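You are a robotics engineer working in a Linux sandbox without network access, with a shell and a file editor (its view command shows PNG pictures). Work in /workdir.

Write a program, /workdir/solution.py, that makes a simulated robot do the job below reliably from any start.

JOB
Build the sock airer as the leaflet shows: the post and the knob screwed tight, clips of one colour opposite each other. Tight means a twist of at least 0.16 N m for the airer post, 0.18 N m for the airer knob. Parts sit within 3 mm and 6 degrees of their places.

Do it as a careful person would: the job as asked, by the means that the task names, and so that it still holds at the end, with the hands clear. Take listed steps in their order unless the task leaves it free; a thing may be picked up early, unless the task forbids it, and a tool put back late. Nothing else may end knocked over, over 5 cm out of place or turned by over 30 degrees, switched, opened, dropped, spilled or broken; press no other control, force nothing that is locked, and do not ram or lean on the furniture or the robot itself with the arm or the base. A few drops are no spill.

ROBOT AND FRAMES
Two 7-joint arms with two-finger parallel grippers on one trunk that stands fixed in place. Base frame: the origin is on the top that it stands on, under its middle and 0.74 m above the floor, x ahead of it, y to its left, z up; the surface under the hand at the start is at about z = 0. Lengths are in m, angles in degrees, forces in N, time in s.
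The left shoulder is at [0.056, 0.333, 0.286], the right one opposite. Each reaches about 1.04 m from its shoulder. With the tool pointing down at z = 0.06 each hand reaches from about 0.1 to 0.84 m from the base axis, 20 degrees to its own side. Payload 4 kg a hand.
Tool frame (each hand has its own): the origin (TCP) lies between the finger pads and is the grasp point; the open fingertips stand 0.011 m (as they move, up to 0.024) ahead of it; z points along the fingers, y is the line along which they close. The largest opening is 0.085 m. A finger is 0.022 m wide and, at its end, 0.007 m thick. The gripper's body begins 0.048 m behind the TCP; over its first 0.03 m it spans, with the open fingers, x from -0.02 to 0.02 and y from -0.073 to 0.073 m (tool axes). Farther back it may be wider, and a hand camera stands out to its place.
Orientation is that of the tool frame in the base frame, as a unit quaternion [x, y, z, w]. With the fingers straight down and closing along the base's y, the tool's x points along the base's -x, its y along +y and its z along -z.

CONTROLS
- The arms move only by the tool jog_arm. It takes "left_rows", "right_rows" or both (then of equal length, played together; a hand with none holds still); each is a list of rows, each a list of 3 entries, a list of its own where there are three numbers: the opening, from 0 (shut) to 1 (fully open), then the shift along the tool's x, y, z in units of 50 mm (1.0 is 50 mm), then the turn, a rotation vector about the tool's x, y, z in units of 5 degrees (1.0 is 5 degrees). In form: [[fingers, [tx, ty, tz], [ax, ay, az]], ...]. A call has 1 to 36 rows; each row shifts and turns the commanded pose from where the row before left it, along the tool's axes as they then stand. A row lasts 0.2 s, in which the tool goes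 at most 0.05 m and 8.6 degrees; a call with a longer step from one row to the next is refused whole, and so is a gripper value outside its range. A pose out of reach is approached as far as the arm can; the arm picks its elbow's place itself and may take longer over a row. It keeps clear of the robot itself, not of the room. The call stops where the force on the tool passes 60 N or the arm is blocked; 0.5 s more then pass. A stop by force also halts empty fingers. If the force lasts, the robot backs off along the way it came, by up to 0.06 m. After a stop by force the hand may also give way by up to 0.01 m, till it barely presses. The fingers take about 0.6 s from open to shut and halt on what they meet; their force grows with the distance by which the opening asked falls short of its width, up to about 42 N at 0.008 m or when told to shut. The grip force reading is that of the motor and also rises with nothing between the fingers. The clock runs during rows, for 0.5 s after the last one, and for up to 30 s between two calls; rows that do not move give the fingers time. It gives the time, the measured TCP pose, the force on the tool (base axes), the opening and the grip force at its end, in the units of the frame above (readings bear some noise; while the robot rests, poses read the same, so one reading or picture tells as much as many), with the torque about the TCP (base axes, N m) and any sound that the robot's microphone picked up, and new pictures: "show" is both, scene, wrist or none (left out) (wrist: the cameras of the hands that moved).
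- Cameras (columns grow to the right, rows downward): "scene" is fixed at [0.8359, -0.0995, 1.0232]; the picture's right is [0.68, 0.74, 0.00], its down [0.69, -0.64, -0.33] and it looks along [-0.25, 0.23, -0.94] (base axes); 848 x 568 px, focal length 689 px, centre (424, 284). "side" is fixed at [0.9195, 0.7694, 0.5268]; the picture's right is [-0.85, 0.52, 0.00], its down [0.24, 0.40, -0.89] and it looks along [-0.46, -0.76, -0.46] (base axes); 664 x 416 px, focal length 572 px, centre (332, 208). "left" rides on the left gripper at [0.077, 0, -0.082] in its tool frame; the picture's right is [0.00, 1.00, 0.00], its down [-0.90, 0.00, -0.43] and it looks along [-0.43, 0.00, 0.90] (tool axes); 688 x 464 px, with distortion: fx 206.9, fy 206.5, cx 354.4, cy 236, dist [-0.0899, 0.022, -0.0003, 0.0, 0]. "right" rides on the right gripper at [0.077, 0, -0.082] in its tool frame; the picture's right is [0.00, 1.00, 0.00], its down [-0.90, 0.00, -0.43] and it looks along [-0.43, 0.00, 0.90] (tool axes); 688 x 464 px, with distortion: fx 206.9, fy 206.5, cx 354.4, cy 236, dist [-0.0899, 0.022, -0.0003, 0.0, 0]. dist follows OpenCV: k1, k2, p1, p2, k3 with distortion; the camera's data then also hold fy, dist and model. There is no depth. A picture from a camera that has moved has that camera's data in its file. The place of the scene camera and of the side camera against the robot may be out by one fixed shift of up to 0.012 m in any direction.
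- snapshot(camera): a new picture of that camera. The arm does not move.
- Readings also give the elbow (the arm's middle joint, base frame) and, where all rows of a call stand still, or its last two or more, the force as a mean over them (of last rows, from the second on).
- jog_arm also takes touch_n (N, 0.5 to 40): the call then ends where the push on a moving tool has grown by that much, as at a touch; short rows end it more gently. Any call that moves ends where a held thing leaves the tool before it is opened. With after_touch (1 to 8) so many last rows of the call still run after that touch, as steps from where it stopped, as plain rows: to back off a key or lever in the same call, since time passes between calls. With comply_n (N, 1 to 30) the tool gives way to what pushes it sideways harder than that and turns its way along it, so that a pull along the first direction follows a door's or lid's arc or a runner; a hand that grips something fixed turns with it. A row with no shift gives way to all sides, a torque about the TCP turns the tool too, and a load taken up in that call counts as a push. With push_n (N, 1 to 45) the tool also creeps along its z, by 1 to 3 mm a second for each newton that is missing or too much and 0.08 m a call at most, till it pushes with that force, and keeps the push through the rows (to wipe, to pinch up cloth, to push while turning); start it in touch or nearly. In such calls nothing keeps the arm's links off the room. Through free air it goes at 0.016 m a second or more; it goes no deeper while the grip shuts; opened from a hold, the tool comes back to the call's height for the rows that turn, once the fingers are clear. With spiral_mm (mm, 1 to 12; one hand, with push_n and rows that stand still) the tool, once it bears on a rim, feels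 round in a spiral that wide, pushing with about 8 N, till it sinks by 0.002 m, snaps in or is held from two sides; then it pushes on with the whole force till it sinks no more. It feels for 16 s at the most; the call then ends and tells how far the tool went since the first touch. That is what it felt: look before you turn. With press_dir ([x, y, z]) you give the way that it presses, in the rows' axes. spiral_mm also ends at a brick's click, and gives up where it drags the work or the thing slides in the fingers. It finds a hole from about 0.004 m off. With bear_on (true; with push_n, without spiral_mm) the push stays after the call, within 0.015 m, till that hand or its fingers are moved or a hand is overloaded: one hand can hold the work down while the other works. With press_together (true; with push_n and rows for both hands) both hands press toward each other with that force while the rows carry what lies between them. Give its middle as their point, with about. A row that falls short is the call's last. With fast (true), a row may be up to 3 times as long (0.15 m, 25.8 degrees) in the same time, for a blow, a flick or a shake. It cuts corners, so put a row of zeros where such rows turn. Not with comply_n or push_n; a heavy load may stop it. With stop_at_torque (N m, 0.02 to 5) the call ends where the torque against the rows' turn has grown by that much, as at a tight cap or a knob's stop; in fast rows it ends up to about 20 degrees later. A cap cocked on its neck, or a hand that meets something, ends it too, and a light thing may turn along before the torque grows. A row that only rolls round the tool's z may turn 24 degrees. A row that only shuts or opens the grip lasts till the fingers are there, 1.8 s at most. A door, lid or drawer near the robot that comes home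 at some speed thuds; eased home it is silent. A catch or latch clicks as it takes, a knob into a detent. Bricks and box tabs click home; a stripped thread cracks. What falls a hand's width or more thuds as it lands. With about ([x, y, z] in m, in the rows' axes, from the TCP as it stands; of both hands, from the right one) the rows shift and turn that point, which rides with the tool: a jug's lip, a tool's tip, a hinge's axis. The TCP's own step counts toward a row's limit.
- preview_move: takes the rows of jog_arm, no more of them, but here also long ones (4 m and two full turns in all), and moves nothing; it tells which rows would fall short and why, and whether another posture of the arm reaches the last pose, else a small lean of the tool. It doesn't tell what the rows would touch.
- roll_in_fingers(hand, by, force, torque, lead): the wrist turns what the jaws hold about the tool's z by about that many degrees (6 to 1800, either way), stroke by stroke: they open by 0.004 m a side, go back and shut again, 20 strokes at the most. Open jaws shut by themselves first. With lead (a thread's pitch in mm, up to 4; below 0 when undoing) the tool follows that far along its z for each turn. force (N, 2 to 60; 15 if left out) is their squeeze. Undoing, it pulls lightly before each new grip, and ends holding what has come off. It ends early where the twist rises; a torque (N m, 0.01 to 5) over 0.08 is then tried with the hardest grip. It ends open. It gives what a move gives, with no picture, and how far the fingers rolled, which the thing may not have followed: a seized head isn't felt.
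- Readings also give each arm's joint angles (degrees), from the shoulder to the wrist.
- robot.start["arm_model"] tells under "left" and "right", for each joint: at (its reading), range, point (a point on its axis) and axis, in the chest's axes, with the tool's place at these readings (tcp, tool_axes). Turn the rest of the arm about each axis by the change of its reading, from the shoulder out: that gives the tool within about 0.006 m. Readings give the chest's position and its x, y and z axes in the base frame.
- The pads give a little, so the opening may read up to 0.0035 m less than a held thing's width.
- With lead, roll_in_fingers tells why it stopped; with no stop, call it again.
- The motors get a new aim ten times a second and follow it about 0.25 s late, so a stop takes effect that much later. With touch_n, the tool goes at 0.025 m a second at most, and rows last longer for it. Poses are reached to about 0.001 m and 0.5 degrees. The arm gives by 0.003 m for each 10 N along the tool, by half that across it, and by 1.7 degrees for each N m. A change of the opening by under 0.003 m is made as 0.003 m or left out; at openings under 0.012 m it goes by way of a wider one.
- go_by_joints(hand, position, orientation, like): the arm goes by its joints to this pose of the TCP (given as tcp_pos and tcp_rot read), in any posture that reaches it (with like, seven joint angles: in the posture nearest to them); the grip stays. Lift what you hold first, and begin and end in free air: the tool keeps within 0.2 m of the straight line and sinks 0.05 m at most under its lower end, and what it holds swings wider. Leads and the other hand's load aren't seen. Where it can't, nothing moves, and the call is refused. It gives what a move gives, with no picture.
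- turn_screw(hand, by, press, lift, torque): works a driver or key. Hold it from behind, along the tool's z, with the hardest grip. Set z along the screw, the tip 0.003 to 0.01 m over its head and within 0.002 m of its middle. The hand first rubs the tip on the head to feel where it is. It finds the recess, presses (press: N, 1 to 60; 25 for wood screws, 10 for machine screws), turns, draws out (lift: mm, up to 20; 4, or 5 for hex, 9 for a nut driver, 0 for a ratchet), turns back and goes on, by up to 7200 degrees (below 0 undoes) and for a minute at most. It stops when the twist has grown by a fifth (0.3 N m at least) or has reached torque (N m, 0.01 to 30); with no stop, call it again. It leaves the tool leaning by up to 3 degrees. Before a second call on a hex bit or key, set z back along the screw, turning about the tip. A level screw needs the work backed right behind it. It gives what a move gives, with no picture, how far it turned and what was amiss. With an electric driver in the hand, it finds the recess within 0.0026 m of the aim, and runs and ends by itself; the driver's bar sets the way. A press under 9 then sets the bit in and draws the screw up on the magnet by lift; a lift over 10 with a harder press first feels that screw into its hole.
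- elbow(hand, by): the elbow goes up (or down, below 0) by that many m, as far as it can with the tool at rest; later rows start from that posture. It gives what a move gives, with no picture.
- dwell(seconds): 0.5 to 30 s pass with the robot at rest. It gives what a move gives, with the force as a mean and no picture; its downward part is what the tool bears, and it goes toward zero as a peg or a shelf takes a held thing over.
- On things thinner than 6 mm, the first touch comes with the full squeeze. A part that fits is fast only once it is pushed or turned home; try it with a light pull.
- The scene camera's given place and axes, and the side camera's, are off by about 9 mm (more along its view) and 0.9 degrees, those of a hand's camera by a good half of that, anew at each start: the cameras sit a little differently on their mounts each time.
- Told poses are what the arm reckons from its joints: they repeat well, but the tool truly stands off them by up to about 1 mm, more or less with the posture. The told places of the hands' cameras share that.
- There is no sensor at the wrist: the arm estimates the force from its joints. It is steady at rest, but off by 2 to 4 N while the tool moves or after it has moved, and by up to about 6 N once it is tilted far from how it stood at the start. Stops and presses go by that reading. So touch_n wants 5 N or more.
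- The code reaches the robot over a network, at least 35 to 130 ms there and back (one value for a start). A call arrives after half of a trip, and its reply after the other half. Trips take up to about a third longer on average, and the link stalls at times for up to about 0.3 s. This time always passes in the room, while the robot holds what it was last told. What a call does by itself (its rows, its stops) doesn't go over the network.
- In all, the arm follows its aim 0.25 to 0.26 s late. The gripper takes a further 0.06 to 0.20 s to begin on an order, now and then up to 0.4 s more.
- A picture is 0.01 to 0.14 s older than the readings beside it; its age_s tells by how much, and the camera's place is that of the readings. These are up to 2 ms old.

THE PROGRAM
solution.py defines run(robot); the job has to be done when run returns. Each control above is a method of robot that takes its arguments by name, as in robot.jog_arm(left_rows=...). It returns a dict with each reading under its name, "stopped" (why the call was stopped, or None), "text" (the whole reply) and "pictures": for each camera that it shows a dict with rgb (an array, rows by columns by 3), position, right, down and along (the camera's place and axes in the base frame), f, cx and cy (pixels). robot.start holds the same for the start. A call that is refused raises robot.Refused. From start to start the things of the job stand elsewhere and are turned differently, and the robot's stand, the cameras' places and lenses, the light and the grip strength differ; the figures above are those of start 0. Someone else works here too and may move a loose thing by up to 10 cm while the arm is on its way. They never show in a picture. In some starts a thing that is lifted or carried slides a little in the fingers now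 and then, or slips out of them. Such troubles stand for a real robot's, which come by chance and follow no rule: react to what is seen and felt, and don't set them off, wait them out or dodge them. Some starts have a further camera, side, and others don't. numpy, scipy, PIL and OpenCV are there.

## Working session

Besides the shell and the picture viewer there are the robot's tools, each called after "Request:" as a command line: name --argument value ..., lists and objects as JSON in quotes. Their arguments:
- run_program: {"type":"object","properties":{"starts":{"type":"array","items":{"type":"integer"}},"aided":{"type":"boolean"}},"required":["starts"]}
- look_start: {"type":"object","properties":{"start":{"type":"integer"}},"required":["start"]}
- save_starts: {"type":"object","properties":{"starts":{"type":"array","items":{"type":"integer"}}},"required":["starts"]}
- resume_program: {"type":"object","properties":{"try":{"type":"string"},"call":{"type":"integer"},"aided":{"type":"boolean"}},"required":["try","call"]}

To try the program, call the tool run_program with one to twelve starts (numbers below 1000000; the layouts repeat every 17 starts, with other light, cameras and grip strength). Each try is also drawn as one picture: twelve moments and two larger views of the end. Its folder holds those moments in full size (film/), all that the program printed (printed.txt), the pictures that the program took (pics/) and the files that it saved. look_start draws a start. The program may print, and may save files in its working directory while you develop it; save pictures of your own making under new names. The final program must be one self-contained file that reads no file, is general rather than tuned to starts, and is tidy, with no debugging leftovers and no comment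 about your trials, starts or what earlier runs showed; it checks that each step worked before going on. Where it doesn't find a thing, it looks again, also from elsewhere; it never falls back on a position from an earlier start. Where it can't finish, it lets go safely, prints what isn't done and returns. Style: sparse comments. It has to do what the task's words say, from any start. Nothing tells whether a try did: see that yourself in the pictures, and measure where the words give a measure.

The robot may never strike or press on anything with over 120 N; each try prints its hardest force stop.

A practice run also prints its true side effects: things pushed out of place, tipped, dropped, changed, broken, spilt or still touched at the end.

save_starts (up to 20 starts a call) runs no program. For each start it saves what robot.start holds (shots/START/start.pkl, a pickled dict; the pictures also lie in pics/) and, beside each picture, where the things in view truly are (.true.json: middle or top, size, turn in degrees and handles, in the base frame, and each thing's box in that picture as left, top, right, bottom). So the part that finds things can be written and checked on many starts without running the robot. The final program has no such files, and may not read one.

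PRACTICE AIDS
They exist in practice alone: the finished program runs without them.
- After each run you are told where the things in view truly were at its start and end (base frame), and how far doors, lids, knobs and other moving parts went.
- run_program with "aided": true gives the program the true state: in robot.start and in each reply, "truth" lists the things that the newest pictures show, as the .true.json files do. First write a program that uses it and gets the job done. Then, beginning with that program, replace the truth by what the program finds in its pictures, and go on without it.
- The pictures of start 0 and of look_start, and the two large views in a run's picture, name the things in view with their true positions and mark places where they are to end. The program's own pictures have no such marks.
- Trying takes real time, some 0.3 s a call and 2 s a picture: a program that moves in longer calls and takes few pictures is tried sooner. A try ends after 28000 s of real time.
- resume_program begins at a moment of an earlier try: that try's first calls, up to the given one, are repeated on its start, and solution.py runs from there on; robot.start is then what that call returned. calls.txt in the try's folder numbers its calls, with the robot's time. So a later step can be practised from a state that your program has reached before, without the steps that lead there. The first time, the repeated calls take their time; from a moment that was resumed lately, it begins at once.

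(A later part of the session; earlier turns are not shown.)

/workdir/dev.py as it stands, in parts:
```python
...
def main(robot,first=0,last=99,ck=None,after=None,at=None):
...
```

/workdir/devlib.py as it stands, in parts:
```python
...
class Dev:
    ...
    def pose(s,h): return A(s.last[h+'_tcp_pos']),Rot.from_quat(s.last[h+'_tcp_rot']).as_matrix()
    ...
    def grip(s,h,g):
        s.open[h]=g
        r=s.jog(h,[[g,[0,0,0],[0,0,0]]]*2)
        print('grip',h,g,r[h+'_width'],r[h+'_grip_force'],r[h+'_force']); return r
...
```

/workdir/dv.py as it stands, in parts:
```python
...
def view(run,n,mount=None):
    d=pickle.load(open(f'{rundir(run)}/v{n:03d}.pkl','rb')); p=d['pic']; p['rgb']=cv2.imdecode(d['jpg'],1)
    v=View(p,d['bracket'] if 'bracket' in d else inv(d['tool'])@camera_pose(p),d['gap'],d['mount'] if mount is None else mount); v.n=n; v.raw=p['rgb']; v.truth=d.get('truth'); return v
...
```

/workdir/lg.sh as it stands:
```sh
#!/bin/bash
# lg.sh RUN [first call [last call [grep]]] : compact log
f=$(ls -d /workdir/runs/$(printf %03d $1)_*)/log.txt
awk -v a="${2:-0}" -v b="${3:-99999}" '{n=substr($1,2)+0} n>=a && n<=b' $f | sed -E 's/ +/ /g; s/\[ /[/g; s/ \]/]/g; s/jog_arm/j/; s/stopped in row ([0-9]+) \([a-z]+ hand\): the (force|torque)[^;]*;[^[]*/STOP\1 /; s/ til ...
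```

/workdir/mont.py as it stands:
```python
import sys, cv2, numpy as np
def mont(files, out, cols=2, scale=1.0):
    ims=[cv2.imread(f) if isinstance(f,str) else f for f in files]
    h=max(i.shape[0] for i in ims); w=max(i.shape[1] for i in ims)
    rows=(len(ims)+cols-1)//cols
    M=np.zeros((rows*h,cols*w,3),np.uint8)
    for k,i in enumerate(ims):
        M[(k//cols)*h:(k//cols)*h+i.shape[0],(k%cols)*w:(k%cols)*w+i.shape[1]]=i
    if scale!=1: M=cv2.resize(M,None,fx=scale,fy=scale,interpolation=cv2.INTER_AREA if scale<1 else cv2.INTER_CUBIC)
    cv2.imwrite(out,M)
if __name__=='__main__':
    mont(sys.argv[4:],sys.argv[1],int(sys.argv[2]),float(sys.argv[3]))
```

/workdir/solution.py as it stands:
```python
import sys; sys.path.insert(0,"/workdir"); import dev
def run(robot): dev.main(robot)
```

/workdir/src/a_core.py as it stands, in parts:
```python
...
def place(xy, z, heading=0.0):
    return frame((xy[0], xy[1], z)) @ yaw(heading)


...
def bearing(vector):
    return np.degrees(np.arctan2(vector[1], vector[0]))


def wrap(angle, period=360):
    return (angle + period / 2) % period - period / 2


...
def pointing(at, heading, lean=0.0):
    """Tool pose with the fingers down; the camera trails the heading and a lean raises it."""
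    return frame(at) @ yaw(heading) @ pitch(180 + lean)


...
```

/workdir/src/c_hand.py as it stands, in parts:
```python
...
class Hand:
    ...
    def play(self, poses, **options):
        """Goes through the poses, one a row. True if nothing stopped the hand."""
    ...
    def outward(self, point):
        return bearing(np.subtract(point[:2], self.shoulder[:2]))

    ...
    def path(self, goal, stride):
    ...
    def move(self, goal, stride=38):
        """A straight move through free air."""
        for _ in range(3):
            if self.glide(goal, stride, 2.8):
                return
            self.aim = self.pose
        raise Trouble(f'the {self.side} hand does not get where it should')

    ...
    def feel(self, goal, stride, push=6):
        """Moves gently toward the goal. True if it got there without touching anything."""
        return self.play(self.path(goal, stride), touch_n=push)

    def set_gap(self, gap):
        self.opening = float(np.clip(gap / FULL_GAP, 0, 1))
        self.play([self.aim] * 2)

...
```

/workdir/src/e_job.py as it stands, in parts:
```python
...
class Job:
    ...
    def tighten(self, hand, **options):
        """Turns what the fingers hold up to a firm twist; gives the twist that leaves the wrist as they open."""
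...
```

Request:
run_program --starts '[7]'

```text
start 7: the program ran to its end; ended at 1035 s after 536 calls; force stops 0; side effects: none; picture: runs/027_start7/film.png
truly, at the start (base frame, m): airer foot middle [0.488, 0.015, 0.021], turned 64.0 degrees; airer hub middle [0.481, -0.253, 0.014], turned 66.0 degrees; airer arm middle [0.593, 0.223, 0.07], turned 80.0 degrees; orange sock clip middle [0.61, 0.323, 0.047], turned 80.0 degrees; airer arm middle [0.538, 0.232, 0.07], turned 80.0 degrees; blue sock clip middle [0.5, 0.342, 0.047], turned 80.0 degrees; airer arm middle [0.483, 0.242, 0.07], turned 80.0 degrees; orange sock clip middle [0.555, 0.332, 0.047], turned 80.0 degrees; airer arm middle [0.428, 0.251, 0.07], turned 80.0 degrees; blue sock clip middle [0.445, 0.351, 0.047], turned 80.0 degrees; lock disc middle [0.597, -0.243, 0.009], turned 96.0 degrees; airer post middle [0.449, -0.325, 0.076], turned 90.0 degrees; airer knob middle [0.577, -0.301, 0.019], turned 101.0 degrees; sock airer leaflet middle [0.205, -0.011, 0.133], turned 78.0 degrees; airer arm tray middle [0.518, 0.278, 0.037], turned 80.0 degrees; airer post tray middle [0.524, -0.275, 0.009], turned 90.0 degrees
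truly, at the end (base frame, m): airer foot middle [0.488, 0.015, 0.021], turned 63.0 degrees; airer hub middle [0.488, 0.015, 0.128], turned 85.0 degrees; airer arm middle [0.479, -0.049, 0.134], turned -99.0 degrees; orange sock clip middle [0.507, 0.117, 0.121], turned 84.0 degrees; airer arm middle [0.424, 0.025, 0.134], turned 170.0 degrees; blue sock clip middle [0.59, 0.0, 0.121], turned 78.0 degrees; airer arm middle [0.499, 0.078, 0.134], turned 78.0 degrees; orange sock clip middle [0.473, -0.086, 0.121], turned 64.0 degrees; airer arm middle [0.552, 0.006, 0.134], turned -9.0 degrees; blue sock clip middle [0.387, 0.031, 0.121], turned 68.0 degrees; lock disc middle [0.488, 0.014, 0.153], turned 66.0 degrees; airer post middle [0.488, 0.015, 0.1], turned 135.0 degrees; airer knob middle [0.488, 0.015, 0.177], turned -129.0 degrees; airer arm tray middle [0.517, 0.278, 0.037], turned 80.0 degrees; airer post tray middle [0.524, -0.275, 0.009], turned 90.0 degrees; blue pyjama top middle [0.496, 0.779, 0.035], its own corners (two of the hem, then the upper outer ends) [[0.472, 0.839, 0.001], [0.519, 0.788, 0.001], [0.485, 0.673, 0.001], [0.457, 0.754, 0.001]], the middle of its top edge [0.475, 0.763, 0.077], 17% lying open
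[439 t867 p81] NOTE TROUBLE the airer is not where it was
[536 t1035 p98]     jog_arm l 12  [451.4
```

```bash
cd /workdir; ./lg.sh 27 0 999 'NOTE|FAIL|crack|sound|STEP|roll_|torque|go_by|mount' 200
```

```text
[0 t0 p0] STEP 0 finding the parts
[26 t34 p7] fit HUB [3, 4, 5, 6, 7] 1.00 [481.67 -253.06 3.97] hd -24.19 d [-0.15 0.11 -0.03 0. 0. 1.74] mount [4.22 -1.82 -10.37 0.29 0.59 -0.02]
[26 t34 p7] STEP 1 setting the post on the foot
[55 t74 p13] NOTE off [0.45 0.88 0.38 0.19 -0.3 0.01]
[60 t85 p14] NOTE depth -1.13 [-0.51 0.29] 0.14
[65 t90 p15] STEP 2 screwing the post tight
[75 t168 p16] roll_in_fingers r 0 {'by': 1440, 'force': 20, 'torque': 0.12, 'lead': 1.5} [488.2 14.4 130.1] F [-1.0, -0.3, -0.1] Tz -0.24 w 44.80 q [63 48 47 81 -36 67 -173] 
[76 t194 p16] roll_in_fingers r 0 {'by': 1440, 'force': 20, 'torque': 0.12, 'lead': 1.5} [487.6 14.9 129.5] F [-0.7, -1.0, 1.4] Tz -0.22 w 44.80 q [51 42 22 80 -17 61 -94] the twist at the wrist rose 
[81 t211 p16] j r 30 {'stop_at_torque': 0.55} [485. 14.5 124.1] F [-1.6, 2.9, 0.5] Tz 0.10 w 29.70 q [42 42 5 80 -5 58 -41] 
[82 t212 p16] NOTE twist 45.11 0.10 -0.02
[86 t216 p17] STEP 3 setting the hub
[108 t248 p21] NOTE off [0.44 0.28 -0.57 0.03 -0.03 0.15]
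[114 t266 p22] NOTE depth -0.43 [-0.8 -0.16] 0.19
[119 t272 p23] STEP 4 finding the hub again
[142 t303 p29] fit HUB [25, 26, 27, 28, 29] 0.90 [487.7 15.06 118.02] hd 8.28 d [0.04 0.21 0.02 0. 0. 0.] mount [0.89 -6.61 3.13 -0.16 0.45 0.07]
[142 t303 p29] STEP 5 setting arm 1
[165 t335 p33] NOTE off [-1.45 0.03 -0.77 0.41 2.28 -0.5]
[168 t338 p34] NOTE off [0.11 -0.34 0.49 -0.34 0.43 -0.06]
[173 t350 p35] NOTE depth -0.69 [1.46 -0.37] 0.17
[178 t355 p36] STEP 6 setting arm 2
[201 t387 p40] NOTE off [0.57 -0.27 0.24 -0.21 -0.48 0.01]
[206 t399 p41] NOTE depth -0.19 [-0.14 0.29] 0.18
[211 t405 p42] STEP 7 setting arm 3
[234 t440 p46] NOTE off [-0.18 0.45 0.03 0.06 0.03 0.01]
[239 t453 p47] NOTE depth 0.01 [0.22 0.19] 0.05
[244 t458 p48] STEP 8 setting arm 4
[267 t496 p52] NOTE off [-0.06 0.24 -0.28 0.23 -0.48 0.02]
[272 t508 p53] NOTE depth 0.18 [-0.02 0.13] 0.23
[277 t513 p54] STEP 9 setting the lock disc
[301 t551 p58] NOTE off [-0.59 -0.73 -0.2 0.07 -0.15 -0.06]
[306 t564 p59] NOTE depth -0.63 [-0.59 -0.38] 0.28
[311 t570 p60] STEP 10 setting the knob
[334 t609 p64] NOTE off [0.27 -0.32 -0.26 -0.32 -0.2 0.08]
[339 t620 p65] NOTE depth -0.24 [0.11 0.12] 0.11
[344 t625 p66] STEP 11 screwing the knob tight
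[353 t701 p67] roll_in_fingers r 0 {'by': 1440, 'force': 20, 'torque': 0.12, 'lead': 1.5} [487.7 14.1 184.2] F [-0.6, -1.0, 0.4] Tz -0.11 w 45.10 q [59 41 38 77 -26 70 -170] 
[354 t729 p67] roll_in_fingers r 0 {'by': 1440, 'force': 20, 'torque': 0.12, 'lead': 1.5} [487.5 14.1 184.1] F [-0.9, -0.2, -0.2] Tz -0.14 w 45.50 q [50 39 22 76 -14 68 -112] the twist at the wrist ro
[365 t753 p68] j r 30 {'stop_at_torque': 0.55} [486.7 13.7 205.6] F [0.1, -0.2, -0.3] Tz 0.24 w 8.40 q [36 37 -5 73 3 70 -6] 
[366 t754 p68] NOTE twist 45.26 0.24 -0.15
[370 t758 p69] STEP 12 finding the eyes
[376 t768 p70] STEP 13 hanging clip 1
[401 t805 p74] NOTE off [0.14 0.13 -0.31 -0.15 -0.12 0.02]
[407 t824 p75] NOTE depth 1.17 [0.09 -0.18] 0.30
[412 t830 p76] STEP 14 hanging clip 2
[436 t864 p80] NOTE off [-2.17 -1.98 0.2 -0.03 0.01 0.17]
[439 t867 p81] NOTE TROUBLE the airer is not where it was
[450 t882 p83] NOTE off [-0.55 0.55 0.3 0.01 -0. -0.29]
[456 t903 p84] NOTE depth 1.57 [1.33 0.19] 0.47
[461 t908 p85] STEP 15 hanging clip 3
[485 t942 p89] NOTE off [0.06 -0.52 0.68 -0.22 -0.14 -0.31]
[491 t962 p90] NOTE depth 1.48 [0.38 -0.48] 0.33
[496 t968 p91] STEP 16 hanging clip 4
[520 t1002 p95] NOTE off [-0.42 0.75 -1.67 0.15 -0.23 -0.24]
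[526 t1022 p96] NOTE depth 1.14 [1.04 0.22] 0.10
[531 t1027 p97] STEP 17 the last check
```

```bash
cd /workdir && ls -l --time-style=full-iso runs/027_start7/{solution.py,ck_0.pkl,ck_1.pkl,ck_2.pkl,ck_3.pkl,ck_5.pkl,ck_6.pkl,ck_13.pkl,ck_14.pkl,ck_17.pkl,fits.pkl,film.png,v001.pkl,v050.pkl} | awk '{print $7,$9}'; nproc; python3 - <<'E'
from dv import *
for n in (55,57,62,67,68,70,72,78,87,93,98):
    v=view(27,n); ax=(487.8,14.5)
    am=[(DISC,place(ax,148))]*(n>60)
    h,s=fit(HUB,place(ax,118,8),[v],(3,3,.5,0,0,30),(2,2,0,0,0,45),among=am+[(POST,place(ax,28))])
    hd=bearing(h[:2,0]); out=[]
    for k in range(4):
        a=place(h[:2,3],0,hd)@ARM_SEATS[k]
        p,t=fit(ARM,a,[v],(.5,.5,.5,0,2,9),(0,0,0,0,0,9),among=am); out.append((round(wrap(bearing(p[:2,0])-hd-90*k),1),round(t,2)))
    print(n,round(hd,1),round(s,2),h[:2,3],[tuple(map(float,o)) for o in out])
E
```

```text
23:42:28.318275976 runs/027_start7/ck_0.pkl
23:43:11.194050021 runs/027_start7/ck_1.pkl
00:01:55.413070584 runs/027_start7/ck_13.pkl
00:03:23.277232920 runs/027_start7/ck_14.pkl
00:08:27.861016005 runs/027_start7/ck_17.pkl
23:44:27.623403267 runs/027_start7/ck_2.pkl
23:47:10.002038780 runs/027_start7/ck_3.pkl
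23:49:14.715937242 runs/027_start7/ck_5.pkl
23:50:42.270296811 runs/027_start7/ck_6.pkl
00:00:00.000000000 runs/027_start7/film.png
00:08:35.980007832 runs/027_start7/fits.pkl
23:42:27.771036262 runs/027_start7/solution.py
23:42:39.420937835 runs/027_start7/v001.pkl
23:53:29.973796076 runs/027_start7/v050.pkl
2
55 6.6 0.72 [488.85  12.97] [(1.0, 0.95), (0.6, 0.87), (0.0, 0.0), (0.2, 0.87)]
57 7.0 0.54 [489.05  14.7 ] [(-0.1, 0.79), (-0.1, 0.98), (-0.0, 0.89), (-0.1, 0.83)]
62 8.0 0.0 [487.8  14.5] [(0.0, 0.0), (0.0, 0.0), (0.0, 0.0), (0.0, 0.0)]
67 7.1 0.98 [488.3   14.76] [(0.1, 0.83), (0.0, 0.94), (0.1, 0.94), (0.1, 0.99)]
68 8.9 1.0 [488.23  14.66] [(-0.0, 0.91), (-0.6, 0.94), (-0.1, 0.95), (-0.4, 0.94)]
70 -5.8 0.96 [487.76  15.19] [(-4.2, 0.93), (-6.5, 0.98), (-4.1, 0.96), (-4.9, 0.93)]
72 8.0 0.0 [487.8  14.5] [(0.0, 0.0), (0.0, 0.0), (0.0, 0.0), (0.0, 0.0)]
78 8.0 0.0 [487.8  14.5] [(0.0, 0.0), (0.0, 0.0), (0.0, 0.0), (0.0, 0.0)]
87 8.0 0.0 [487.8  14.5] [(0.0, 0.0), (0.0, 0.0), (0.0, 0.0), (0.0, 0.0)]
93 8.0 0.0 [487.8  14.5] [(0.0, 0.0), (0.0, 0.0), (0.0, 0.0), (0.0, 0.0)]
98 -5.5 0.93 [487.94  15.3 ] [(-4.0, 0.61), (-6.3, 0.61), (-4.3, 0.62), (-4.0, 0.93)]
```

View /workdir/runs/027_start7/film.png

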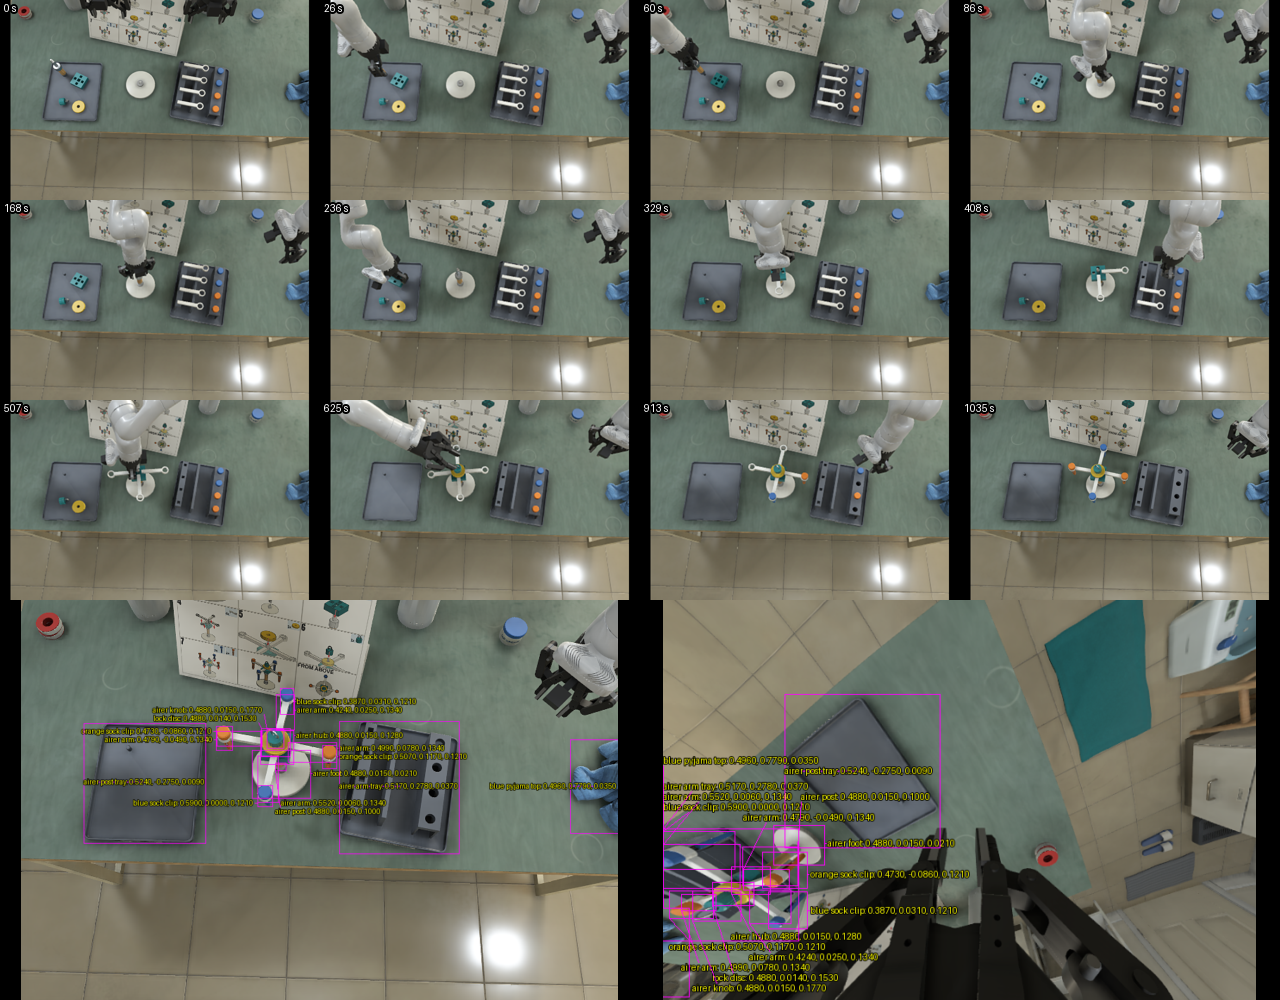

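```bash
cd /workdir
./lg.sh 27 76 83 . 200; cat > solution.py <<'E'
import sys; sys.path.insert(0,"/workdir"); import dev, numpy as np, cv2
def after(job,w):
    globals().update(dev.G); h=job.right; log=dev.log
    def rd(tag):
        t=w.snapshot(camera='right').get('truth')
        if isinstance(t,dict): t=t['things']
        log('NOTE',tag,[(x['name'][6:],x['yaw'],x['centre']) for x in t or [] if x['name'] in('airer post','airer foot')])
    h.set_gap(44); rd('rolled'); heading=h.outward(job.axis)+180; ax=h.pose[:2,3]
    def back(z): h.move(pointing((*ax,z),heading))
    back(129); h.set_gap(0); job.tighten(h); rd('collar')
    back(129); h.set_gap(0); job.tighten(h); rd('collar2')
    back(129); h.feel(pointing((*ax,112),heading),1.0,14); h.set_gap(0); job.tighten(h); rd('palm14')
    back(129); h.feel(pointing((*ax,112),heading),1.0,6); h.play([h.aim]*6,push_n=25,bear_on=True); h.set_gap(0); job.tighten(h,push_n=25); rd('palm25')
    back(129); h.set_gap(0)
    for i in range(4):
        h.play([h.aim@yaw(-a) for a in (2,4,6,8)]); log('NOTE undo',h.torque[2]); rd('undo')
def run(robot): dev.main(robot,99,99,ck='/workdir/runs/027_start7/ck_2.pkl',after=after,at=76)
E
```

```text
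[76 t194 p16] roll_in_fingers r 0 {'by': 1440, 'force': 20, 'torque': 0.12, 'lead': 1.5} [487.6 14.9 129.5] F [-0.7, -1.0, 1.4] Tz -0.22 w 44.80 q [51 42 22 80 -17 61 -94] the twist at the wrist rose 
[77 t195 p16] j r 2 [487.6 14.9 129.5] F [-0.7, -1.1, 1.6] Tz -0.22 w 44.80 q [51 42 22 80 -17 61 -94] 
[78 t198 p16] j r 14 [486.2 13.1 129.8] F [-1.6, 0.6, 0.3] Tz -0.02 w 44.80 q [36 42 -6 79 5 59 -3] 
[79 t202 p16] j r 17 {'touch_n': 14} [485.4 13.4 123.8] F [-2.1, -1.0, 1.2] Tz -0.14 w 44.80 q [35 42 -6 80 4 58 -3] STOP16 
[80 t204 p16] j r 2 [486.2 13.2 124.4] F [1.7, 0.7, 0.4] Tz 0.14 w 30.10 q [36 42 -6 80 5 59 -3] 
[81 t211 p16] j r 30 {'stop_at_torque': 0.55} [485. 14.5 124.1] F [-1.6, 2.9, 0.5] Tz 0.10 w 29.70 q [42 42 5 80 -5 58 -41] 
[82 t212 p16] j r 2 [486. 13.5 123.8] F [-1.2, 0.3, 0.4] Tz -0.02 w 44.10 q [42 42 6 80 -5 58 -41] 
[82 t212 p16] NOTE twist 45.11 0.10 -0.02
[83 t214 p16] j r 4 [486.1 12.7 148.7] F [-0.4, -0.5, 1.0] Tz -0.16 w 44.10 q [42 40 6 79 -4 62 -41] 
```

Request:
resume_program --try "027_start7" --call 76 --aided true

```text
start 7: the program ran to its end; ended at 264 s after 36 calls; force stops 0; side effects: sa post is still touched; picture: runs/028_start7/film.png
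truly, at the start (base frame, m): airer foot middle [0.488, 0.015, 0.021], turned 64.0 degrees; airer hub middle [0.481, -0.253, 0.014], turned 66.0 degrees; airer arm middle [0.593, 0.223, 0.07], turned 80.0 degrees; orange sock clip middle [0.61, 0.323, 0.047], turned 80.0 degrees; airer arm middle [0.538, 0.232, 0.07], turned 80.0 degrees; blue sock clip middle [0.5, 0.342, 0.047], turned 80.0 degrees; airer arm middle [0.483, 0.242, 0.07], turned 80.0 degrees; orange sock clip middle [0.555, 0.332, 0.047], turned 80.0 degrees; airer arm middle [0.428, 0.251, 0.07], turned 80.0 degrees; blue sock clip middle [0.445, 0.351, 0.047], turned 80.0 degrees; lock disc middle [0.597, -0.243, 0.009], turned 96.0 degrees; airer post middle [0.449, -0.325, 0.076], turned 90.0 degrees; airer knob middle [0.577, -0.301, 0.019], turned 101.0 degrees; sock airer leaflet middle [0.205, -0.011, 0.133], turned 78.0 degrees; airer arm tray middle [0.518, 0.278, 0.037], turned 80.0 degrees; airer post tray middle [0.524, -0.275, 0.009], turned 90.0 degrees
truly, at the end (base frame, m): airer foot middle [0.493, 0.017, 0.021], turned 61.0 degrees; airer hub middle [0.481, -0.253, 0.014], turned 66.0 degrees; airer arm middle [0.593, 0.223, 0.07], turned 80.0 degrees; orange sock clip middle [0.61, 0.323, 0.047], turned 80.0 degrees; airer arm middle [0.538, 0.232, 0.07], turned 80.0 degrees; blue sock clip middle [0.5, 0.342, 0.047], turned 80.0 degrees; airer arm middle [0.483, 0.242, 0.07], turned 80.0 degrees; orange sock clip middle [0.555, 0.332, 0.047], turned 80.0 degrees; airer arm middle [0.428, 0.251, 0.07], turned 80.0 degrees; blue sock clip middle [0.445, 0.351, 0.047], turned 80.0 degrees; lock disc middle [0.597, -0.243, 0.009], turned 96.0 degrees; airer post middle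 [0.493, 0.017, 0.1], turned 132.0 degrees; airer knob middle [0.574, -0.302, 0.019], turned -169.0 degrees; airer arm tray middle [0.518, 0.278, 0.037], turned 80.0 degrees; sock airer leaflet middle [0.205, -0.011, 0.133], turned 78.0 degrees; airer post tray middle [0.524, -0.275, 0.009], turned 90.0 degrees

[112 t264 p0] NOTE undo [('foot', 61.0,
```

```bash
cd /workdir; ./lg.sh 28 0 999 'NOTE|FAIL|crack|sound|push|touch|torque' 230
```

```text
[79 t196 p0] NOTE rolled [('foot', 64.0, [0.488, 0.015, 0.021]), ('post', 148.0, [0.488, 0.015, 0.1])]
[82 t211 p0] j r 30 {'stop_at_torque': 0.55} [486.2 14.3 129.7] F [-1.4, 4.0, -1.0] Tz 0.05 w 29.70 q [42 41 6 80 -4 59 -41] 
[83 t213 p0] NOTE twist 45.24 0.05 -0.15
[84 t213 p0] NOTE collar [('foot', 64.0, [0.488, 0.015, 0.021]), ('post', 136.0, [0.488, 0.015, 0.1])]
[87 t224 p0] j r 30 {'stop_at_torque': 0.55} [485.9 14.1 129.7] F [-0.7, 4.4, 1.1] Tz 0.03 w 30.10 q [42 42 5 80 -4 59 -41] 
[88 t226 p0] NOTE twist 44.42 0.03 -0.15
[89 t226 p0] NOTE collar2 [('foot', 63.0, [0.489, 0.014, 0.021]), ('post', 134.0, [0.489, 0.014, 0.1])]
[91 t232 p0] j r 17 {'touch_n': 14} [487.7 10.7 123.9] F [0.0, -1.4, 1.1] Tz -0.05 w 44.10 q [35 42 -6 80 5 58 -3] STOP14 
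[93 t241 p0] j r 30 {'stop_at_torque': 0.55} [488.4 12.7 123.9] F [1.9, 4.8, 0.1] Tz -0.08 w 30.10 q [42 42 5 80 -4 58 -41] 
[94 t243 p0] NOTE twist 44.65 -0.08 -0.15
[95 t243 p0] NOTE palm14 [('foot', 58.0, [0.493, 0.012, 0.021]), ('post', 129.0, [0.493, 0.012, 0.1])]
[97 t248 p0] j r 17 {'touch_n': 6} [486.6 11.4 123.8] F [-0.3, -0.4, 0.5] Tz -0.05 w 44.10 q [35 42 -7 80 5 59 -3] STOP11 
[98 t250 p0] j r 6 {'push_n': 25, 'bear_on': True} [488.2 12.7 123.5] F [-5.8, -5.5, 26.2] Tz -0.13 w 44.10 q [35 42 -6 81 6 56 -3] 
[100 t253 p0] j r 30 {'stop_at_torque': 0.55, 'push_n': 25} [490.6 12. 123.6] F [0.0, -0.6, 1.0] Tz -0.06 w 30.10 q [37 41 -4 81 5 56 -8] STOP5 
[101 t255 p0] NOTE twist 5.08 -0.06 0.01
[102 t255 p0] NOTE palm25 [('foot', 57.0, [0.493, 0.014, 0.021]), ('post', 128.0, [0.493, 0.014, 0.1])]
[105 t259 p0] NOTE undo -0.23
[106 t259 p0] NOTE undo [('foot', 57.0, [0.493, 0.014, 0.021]), ('post', 128.0, [0.493, 0.014, 0.1])]
[107 t260 p0] NOTE undo -0.27
[108 t260 p0] NOTE undo [('foot', 59.0, [0.493, 0.015, 0.021]), ('post', 130.0, [0.493, 0.015, 0.1])]
[109 t262 p0] NOTE undo -0.30
[110 t262 p0] NOTE undo [('foot', 60.0, [0.493, 0.016, 0.021]), ('post', 131.0, [0.493, 0.016, 0.1])]
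[111 t264 p0] NOTE undo -0.43
[112 t264 p0] NOTE undo [('foot', 61.0, [0.493, 0.017, 0.021]), ('post', 132.0, [0.493, 0.017, 0.1])]
```

```bash
cd /workdir
cat > solution.py <<'E'
import sys; sys.path.insert(0,"/workdir"); import dev, numpy as np, cv2
def after(job,w):
    globals().update(dev.G); h=job.right; log=dev.log
    def rd(tag):
        t=w.snapshot(camera='right').get('truth')
        if isinstance(t,dict): t=t['things']
        log('NOTE',tag,[(x['name'][6:],x['yaw'],x['centre'][:2]) for x in t or [] if x['name'] in('airer post','airer foot')])
    h.set_gap(44); heading=h.outward(job.axis)+180; ax=job.axis
    h.move(pointing((*ax,140),heading)); h.aim=h.pose; h.feel(pointing((*ax,126),heading),0.7,8)
    for push in (0,8,15,25,42):
        o=dict(push_n=push,bear_on=True) if push else {}
        if push: h.play([h.aim]*6,**o)
        h.opening=0; h.play([h.aim]*4,**o); T=[h.torque[2]]
        for i in range(4):
            h.play([h.aim@yaw(a) for a in np.arange(1,6)],**o); T.append(h.torque[2])
        log('NOTE',push,np.array(T),h.force,h.pose[:3,3]); rd('')
        h.set_gap(44); log('NOTE open',h.torque[2],h.force)
def run(robot): dev.main(robot,99,99,ck='/workdir/runs/027_start7/ck_2.pkl',after=after,at=76)
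E
```

```text
(no output)
```

Request:
resume_program --try "027_start7" --call 76 --aided true

```text
start 7: the program ran to its end; ended at 261 s after 43 calls; force stops 0; side effects: sa post is still touched; picture: runs/029_start7/film.png
truly, at the start (base frame, m): airer foot middle [0.488, 0.015, 0.021], turned 64.0 degrees; airer hub middle [0.481, -0.253, 0.014], turned 66.0 degrees; airer arm middle [0.593, 0.223, 0.07], turned 80.0 degrees; orange sock clip middle [0.61, 0.323, 0.047], turned 80.0 degrees; airer arm middle [0.538, 0.232, 0.07], turned 80.0 degrees; blue sock clip middle [0.5, 0.342, 0.047], turned 80.0 degrees; airer arm middle [0.483, 0.242, 0.07], turned 80.0 degrees; orange sock clip middle [0.555, 0.332, 0.047], turned 80.0 degrees; airer arm middle [0.428, 0.251, 0.07], turned 80.0 degrees; blue sock clip middle [0.445, 0.351, 0.047], turned 80.0 degrees; lock disc middle [0.597, -0.243, 0.009], turned 96.0 degrees; airer post middle [0.449, -0.325, 0.076], turned 90.0 degrees; airer knob middle [0.577, -0.301, 0.019], turned 101.0 degrees; sock airer leaflet middle [0.205, -0.011, 0.133], turned 78.0 degrees; airer arm tray middle [0.518, 0.278, 0.037], turned 80.0 degrees; airer post tray middle [0.524, -0.275, 0.009], turned 90.0 degrees
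truly, at the end (base frame, m): airer foot middle [0.488, 0.015, 0.021], turned 63.0 degrees; airer hub middle [0.481, -0.253, 0.014], turned 66.0 degrees; airer arm middle [0.593, 0.223, 0.07], turned 80.0 degrees; orange sock clip middle [0.61, 0.323, 0.047], turned 80.0 degrees; airer arm middle [0.538, 0.232, 0.07], turned 80.0 degrees; blue sock clip middle [0.5, 0.342, 0.047], turned 80.0 degrees; airer arm middle [0.483, 0.242, 0.07], turned 80.0 degrees; orange sock clip middle [0.555, 0.332, 0.047], turned 80.0 degrees; airer arm middle [0.428, 0.251, 0.07], turned 80.0 degrees; blue sock clip middle [0.445, 0.351, 0.047], turned 80.0 degrees; lock disc middle [0.597, -0.243, 0.009], turned 96.0 degrees; airer post middle [0.488, 0.015, 0.1], turned 134.0 degrees; airer knob middle [0.574, -0.302, 0.019], turned -169.0 degrees; airer arm tray middle [0.518, 0.278, 0.037], turned 80.0 degrees; sock airer leaflet middle [0.205, -0.011, 0.133], turned 78.0 degrees; airer post tray middle [0.524, -0.275, 0.009], turned 90.0 degrees

[119 t261 p0] NOTE open 0.41 [-11.6 -11.
```

```bash
cd /workdir; ./lg.sh 29 0 999 'NOTE|FAIL|crack|sound' 230; grep -m1 'the torque' runs/02[38]*/log.txt | cut -c150-500
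```

```text
[85 t213 p0] NOTE 0 [-0.06 0.2 0.12 0.02 0.21] [0.5 -0.4 0.2] [488.9 14.64 126.19]
[86 t213 p0] NOTE [('foot', 64.0, [0.488, 0.015]), ('post', 145.0, [0.488, 0.015])]
[87 t214 p0] NOTE open -0.03 [-0.1 -0.2 -0.3]
[93 t225 p0] NOTE 8 [0.03 0.2 0. 0.08 0.08] [-0.4 -1.8 9.] [489.4 14.15 123.7]
[94 t225 p0] NOTE [('foot', 64.0, [0.488, 0.015]), ('post', 135.0, [0.488, 0.015])]
[95 t226 p0] NOTE open -0.10 [0. -1.1 7.1]
[101 t236 p0] NOTE 15 [-0.27 0.26 0.24 0.47 0.16] [-2.3 -4.5 15.] [489.83 13.49 123.7]
[102 t236 p0] NOTE [('foot', 64.0, [0.488, 0.015]), ('post', 135.0, [0.488, 0.015])]
[103 t238 p0] NOTE open 0.06 [-3.1 -4.4 15.1]
[109 t248 p0] NOTE 25 [-0.16 0.28 0.27 0.38 0.4] [-2.9 -6.3 22.9] [489.92 12.42 123.5]
[110 t248 p0] NOTE [('foot', 64.0, [0.488, 0.015]), ('post', 135.0, [0.488, 0.015])]
[111 t249 p0] NOTE open 0.15 [-4.8 -7. 23.9]
[117 t260 p0] NOTE 42 [-0.23 0.67 0.58 0.57 0.84] [-9.4 -11.2 42.] [489.21 12.18 123.49]
[118 t260 p0] NOTE [('foot', 64.0, [0.488, 0.015]), ('post', 135.0, [0.488, 0.015])]
[119 t261 p0] NOTE open 0.41 [-11.6 -11.1 41.8]
8, 1.0] Tz -0.25 w 44.50 q [  51   43   17   66  -12   73 -109] the twist at the wrist rose to the torque asked for
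 q [37 41 -4 81  5 56 -8] stopped in row 5 (right hand): the torque grew by the amount asked; the commanded pose is now the measured one
```

```bash
cd /workdir; ls; wc -l src/*.py dev.py dv.py; cat solution.py; cat dev.py
```

```text
__pycache__
cal0.py
cal1.py
dev.py
devlib.py
dv.py
fix0_left.npy
fix0_right.npy
kin.py
lay.py
lg.sh
m0_right.npy
mont.py
pics
runs
shots
solution.py
src
src_v1
start0
view
vis0.py
  368 src/a_core.py
   31 src/b_parts.py
  171 src/c_hand.py
  117 src/d_find.py
  392 src/e_job.py
   78 dev.py
   54 dv.py
 1211 total
import sys; sys.path.insert(0,"/workdir"); import dev, numpy as np, cv2
def after(job,w):
    globals().update(dev.G); h=job.right; log=dev.log
    def rd(tag):
        t=w.snapshot(camera='right').get('truth')
        if isinstance(t,dict): t=t['things']
        log('NOTE',tag,[(x['name'][6:],x['yaw'],x['centre'][:2]) for x in t or [] if x['name'] in('airer post','airer foot')])
    h.set_gap(44); heading=h.outward(job.axis)+180; ax=job.axis
    h.move(pointing((*ax,140),heading)); h.aim=h.pose; h.feel(pointing((*ax,126),heading),0.7,8)
    for push in (0,8,15,25,42):
        o=dict(push_n=push,bear_on=True) if push else {}
        if push: h.play([h.aim]*6,**o)
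        h.opening=0; h.play([h.aim]*4,**o); T=[h.torque[2]]
        for i in range(4):
            h.play([h.aim@yaw(a) for a in np.arange(1,6)],**o); T.append(h.torque[2])
        log('NOTE',push,np.array(T),h.force,h.pose[:3,3]); rd('')
        h.set_gap(44); log('NOTE open',h.torque[2],h.force)
def run(robot): dev.main(robot,99,99,ck='/workdir/runs/027_start7/ck_2.pkl',after=after,at=76)
# development harness: runs src/*.py with logging, saved views and checkpoints
import sys,glob,pickle,re,time,traceback,os
import numpy as np
sys.path.insert(0,'/workdir')
np.set_printoptions(precision=2,suppress=True,linewidth=220)
G={}
def load(root='/workdir/src'):
    for f in sorted(glob.glob(root+'/[a-z]_*.py')): exec(compile(open(f).read(),f,'exec'),G)
    return G
LOG=[]; STATE={'calls':0,'time':0,'pics':0}
def extra(r): return ' | '.join(l for l in r['text'].split('\n') if l and not re.match(r'(left|right)_|chest|time',l))[:400]
def fmt(a):
    if isinstance(a,dict) and 'text' in a: return extra(a)
    if isinstance(a,(float,np.floating)): return f'{a:.2f}'
    return str(a)
def log(*a):
    LOG.append(f"[{STATE['calls']} t{STATE['time']:.0f} p{STATE['pics']}] "+' '.join(map(fmt,a)))
    open('log.txt','a').write(LOG[-1]+'\n')
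class Wrap:
    def __init__(s,r): s._r=r; s.start=r.start; s.Refused=r.Refused
    def __getattr__(s,n):
        f=getattr(s._r,n)
        def g(**k):
            STATE['calls']+=1; r=f(**k); STATE['time']=r.get('time',STATE['time'])
            if n=='dwell': pass
            elif n!='snapshot':
                h='left' if 'left_rows' in k or k.get('hand')=='left' else 'right'
                o={a:b for a,b in k.items() if 'rows' not in a and a not in('hand','position','orientation','like','press_dir')}
                log('   ',n,h[0],len(k.get(h+'_rows',[])),o or '',np.array(r[h+'_tcp_pos'])*1000,'F',r[h+'_force'],'Tz',r[h+'_torque'][2],'w',round(r[h+'_width']*1000,1),'q',np.round(r[h+'_joint angles']).astype(int),r['stopped'] or '',*( [r] if re.search('sound|heard|thud|click|crack',r['text']) else []))
            else: STATE['last']=r
            return r
        return g
def instrument():
    G['note']=lambda *a:log('NOTE',*a)
    H=G['Hand']; snap=H.snap
    def mysnap(self):
        v=snap(self); STATE['pics']+=1; v.n=STATE['pics']; p=dict(STATE['last']['pictures'][self.side]); p.pop('rgb')
        pickle.dump(dict(pic=p,jpg=G['cv2'].imencode('.png',STATE['last']['pictures'][self.side]['rgb'])[1],tool=self.pose,bracket=self.bracket,gap=self.gap,mount=self.mount.copy(),side=self.side,joints=self.joints,truth=STATE['last'].get('truth')),open(f'v{v.n:03d}.pkl','wb')); return v
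    H.snap=mysnap
    fit=G['fit']; names={id(v):k for k,v in G.items() if isinstance(v,G['Shape'])}
    def myfit(shape,pose,views,sigma,*a,**k):
        p,s=fit(shape,pose,views,sigma,*a,**k); d=G['untwist'](np.linalg.inv(pose)@p)
        log('  fit',names.get(id(shape)),[v.n for v in views],f'{s:.2f}',p[:3,3],'tilt',G['tilt'](p),'hd',G['bearing'](p[:2,0]),'d',d,*(['mount',k['mount']] if k.get('mount') is not None else []))
        FITS.append((names.get(id(shape)),[v.n for v in views],p,s,pose)); return p,s
    G['fit']=myfit
FITS=[]
def pack(job):
    names={id(v):k for k,v in G.items() if isinstance(v,G['Shape'])}
    d={k:v for k,v in job.__dict__.items() if k not in('left','right','built','mark')}; d['mark']=(names[id(job.mark[0])],job.mark[1])
    d['built']=[(names[id(s)],p) for s,p in getattr(job,'built',[])]
    d['hands']={h:{k:getattr(getattr(job,h),k) for k in('mount','opening','first_joints','bracket','skew')} for h in('left','right')}
    return d
def make(robot,ck=None,at=None):
    load(); instrument()
    if ck:
        st=pickle.load(open(ck,'rb')); am=st['arm_model']; r=robot.dwell(seconds=0.5); r['arm_model']=am; r['pictures']={h:dict(position=[0,0,0],right=[1,0,0],down=[0,1,0],along=[0,0,1]) for h in('left','right')}; robot.start=r
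        STATE['calls']=(at or st['calls'])+1
    w=Wrap(robot); job=G['Job'](w)
    if ck:
        d=st['job']
        for h,v in d.pop('hands').items(): getattr(job,h).__dict__.update(v); getattr(job,h).read(r)
        b=d.pop('built'); job.__dict__.update(d); job.mark=(G[job.mark[0]],job.mark[1])
        if b: job.built=[(G[n],p) for n,p in b]
    return job,w
def checkpoint(job,w,name):
    pickle.dump(dict(job=pack(job),calls=STATE['calls'],arm_model=w.start['arm_model']),open(f'ck_{name}.pkl','wb'))
def main(robot,first=0,last=99,ck=None,after=None,at=None):
    job,w=make(robot,ck,at)
    try:
        for i,(name,hand,step) in enumerate(job.steps()):
            if first<=i<=last:
                checkpoint(job,w,i); log('STEP',i,name); job.persist(hand,step)
            if i==last+1: checkpoint(job,w,i); log('STEP',i)
        if after: after(job,w)
    except Exception as e:
        log('FAIL',repr(e),traceback.format_exc().split('\n')[-7:-1] if not isinstance(e,G['Trouble']) else [l.strip()[-40:] for l in traceback.format_exc().split('\n') if 'File' in l])
    pickle.dump(FITS,open('fits.pkl','wb'))
    print('\n'.join(l for l in LOG if re.search('FAIL|TROUBLE',l))[:1500]); print(LOG[-1][:40])
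```

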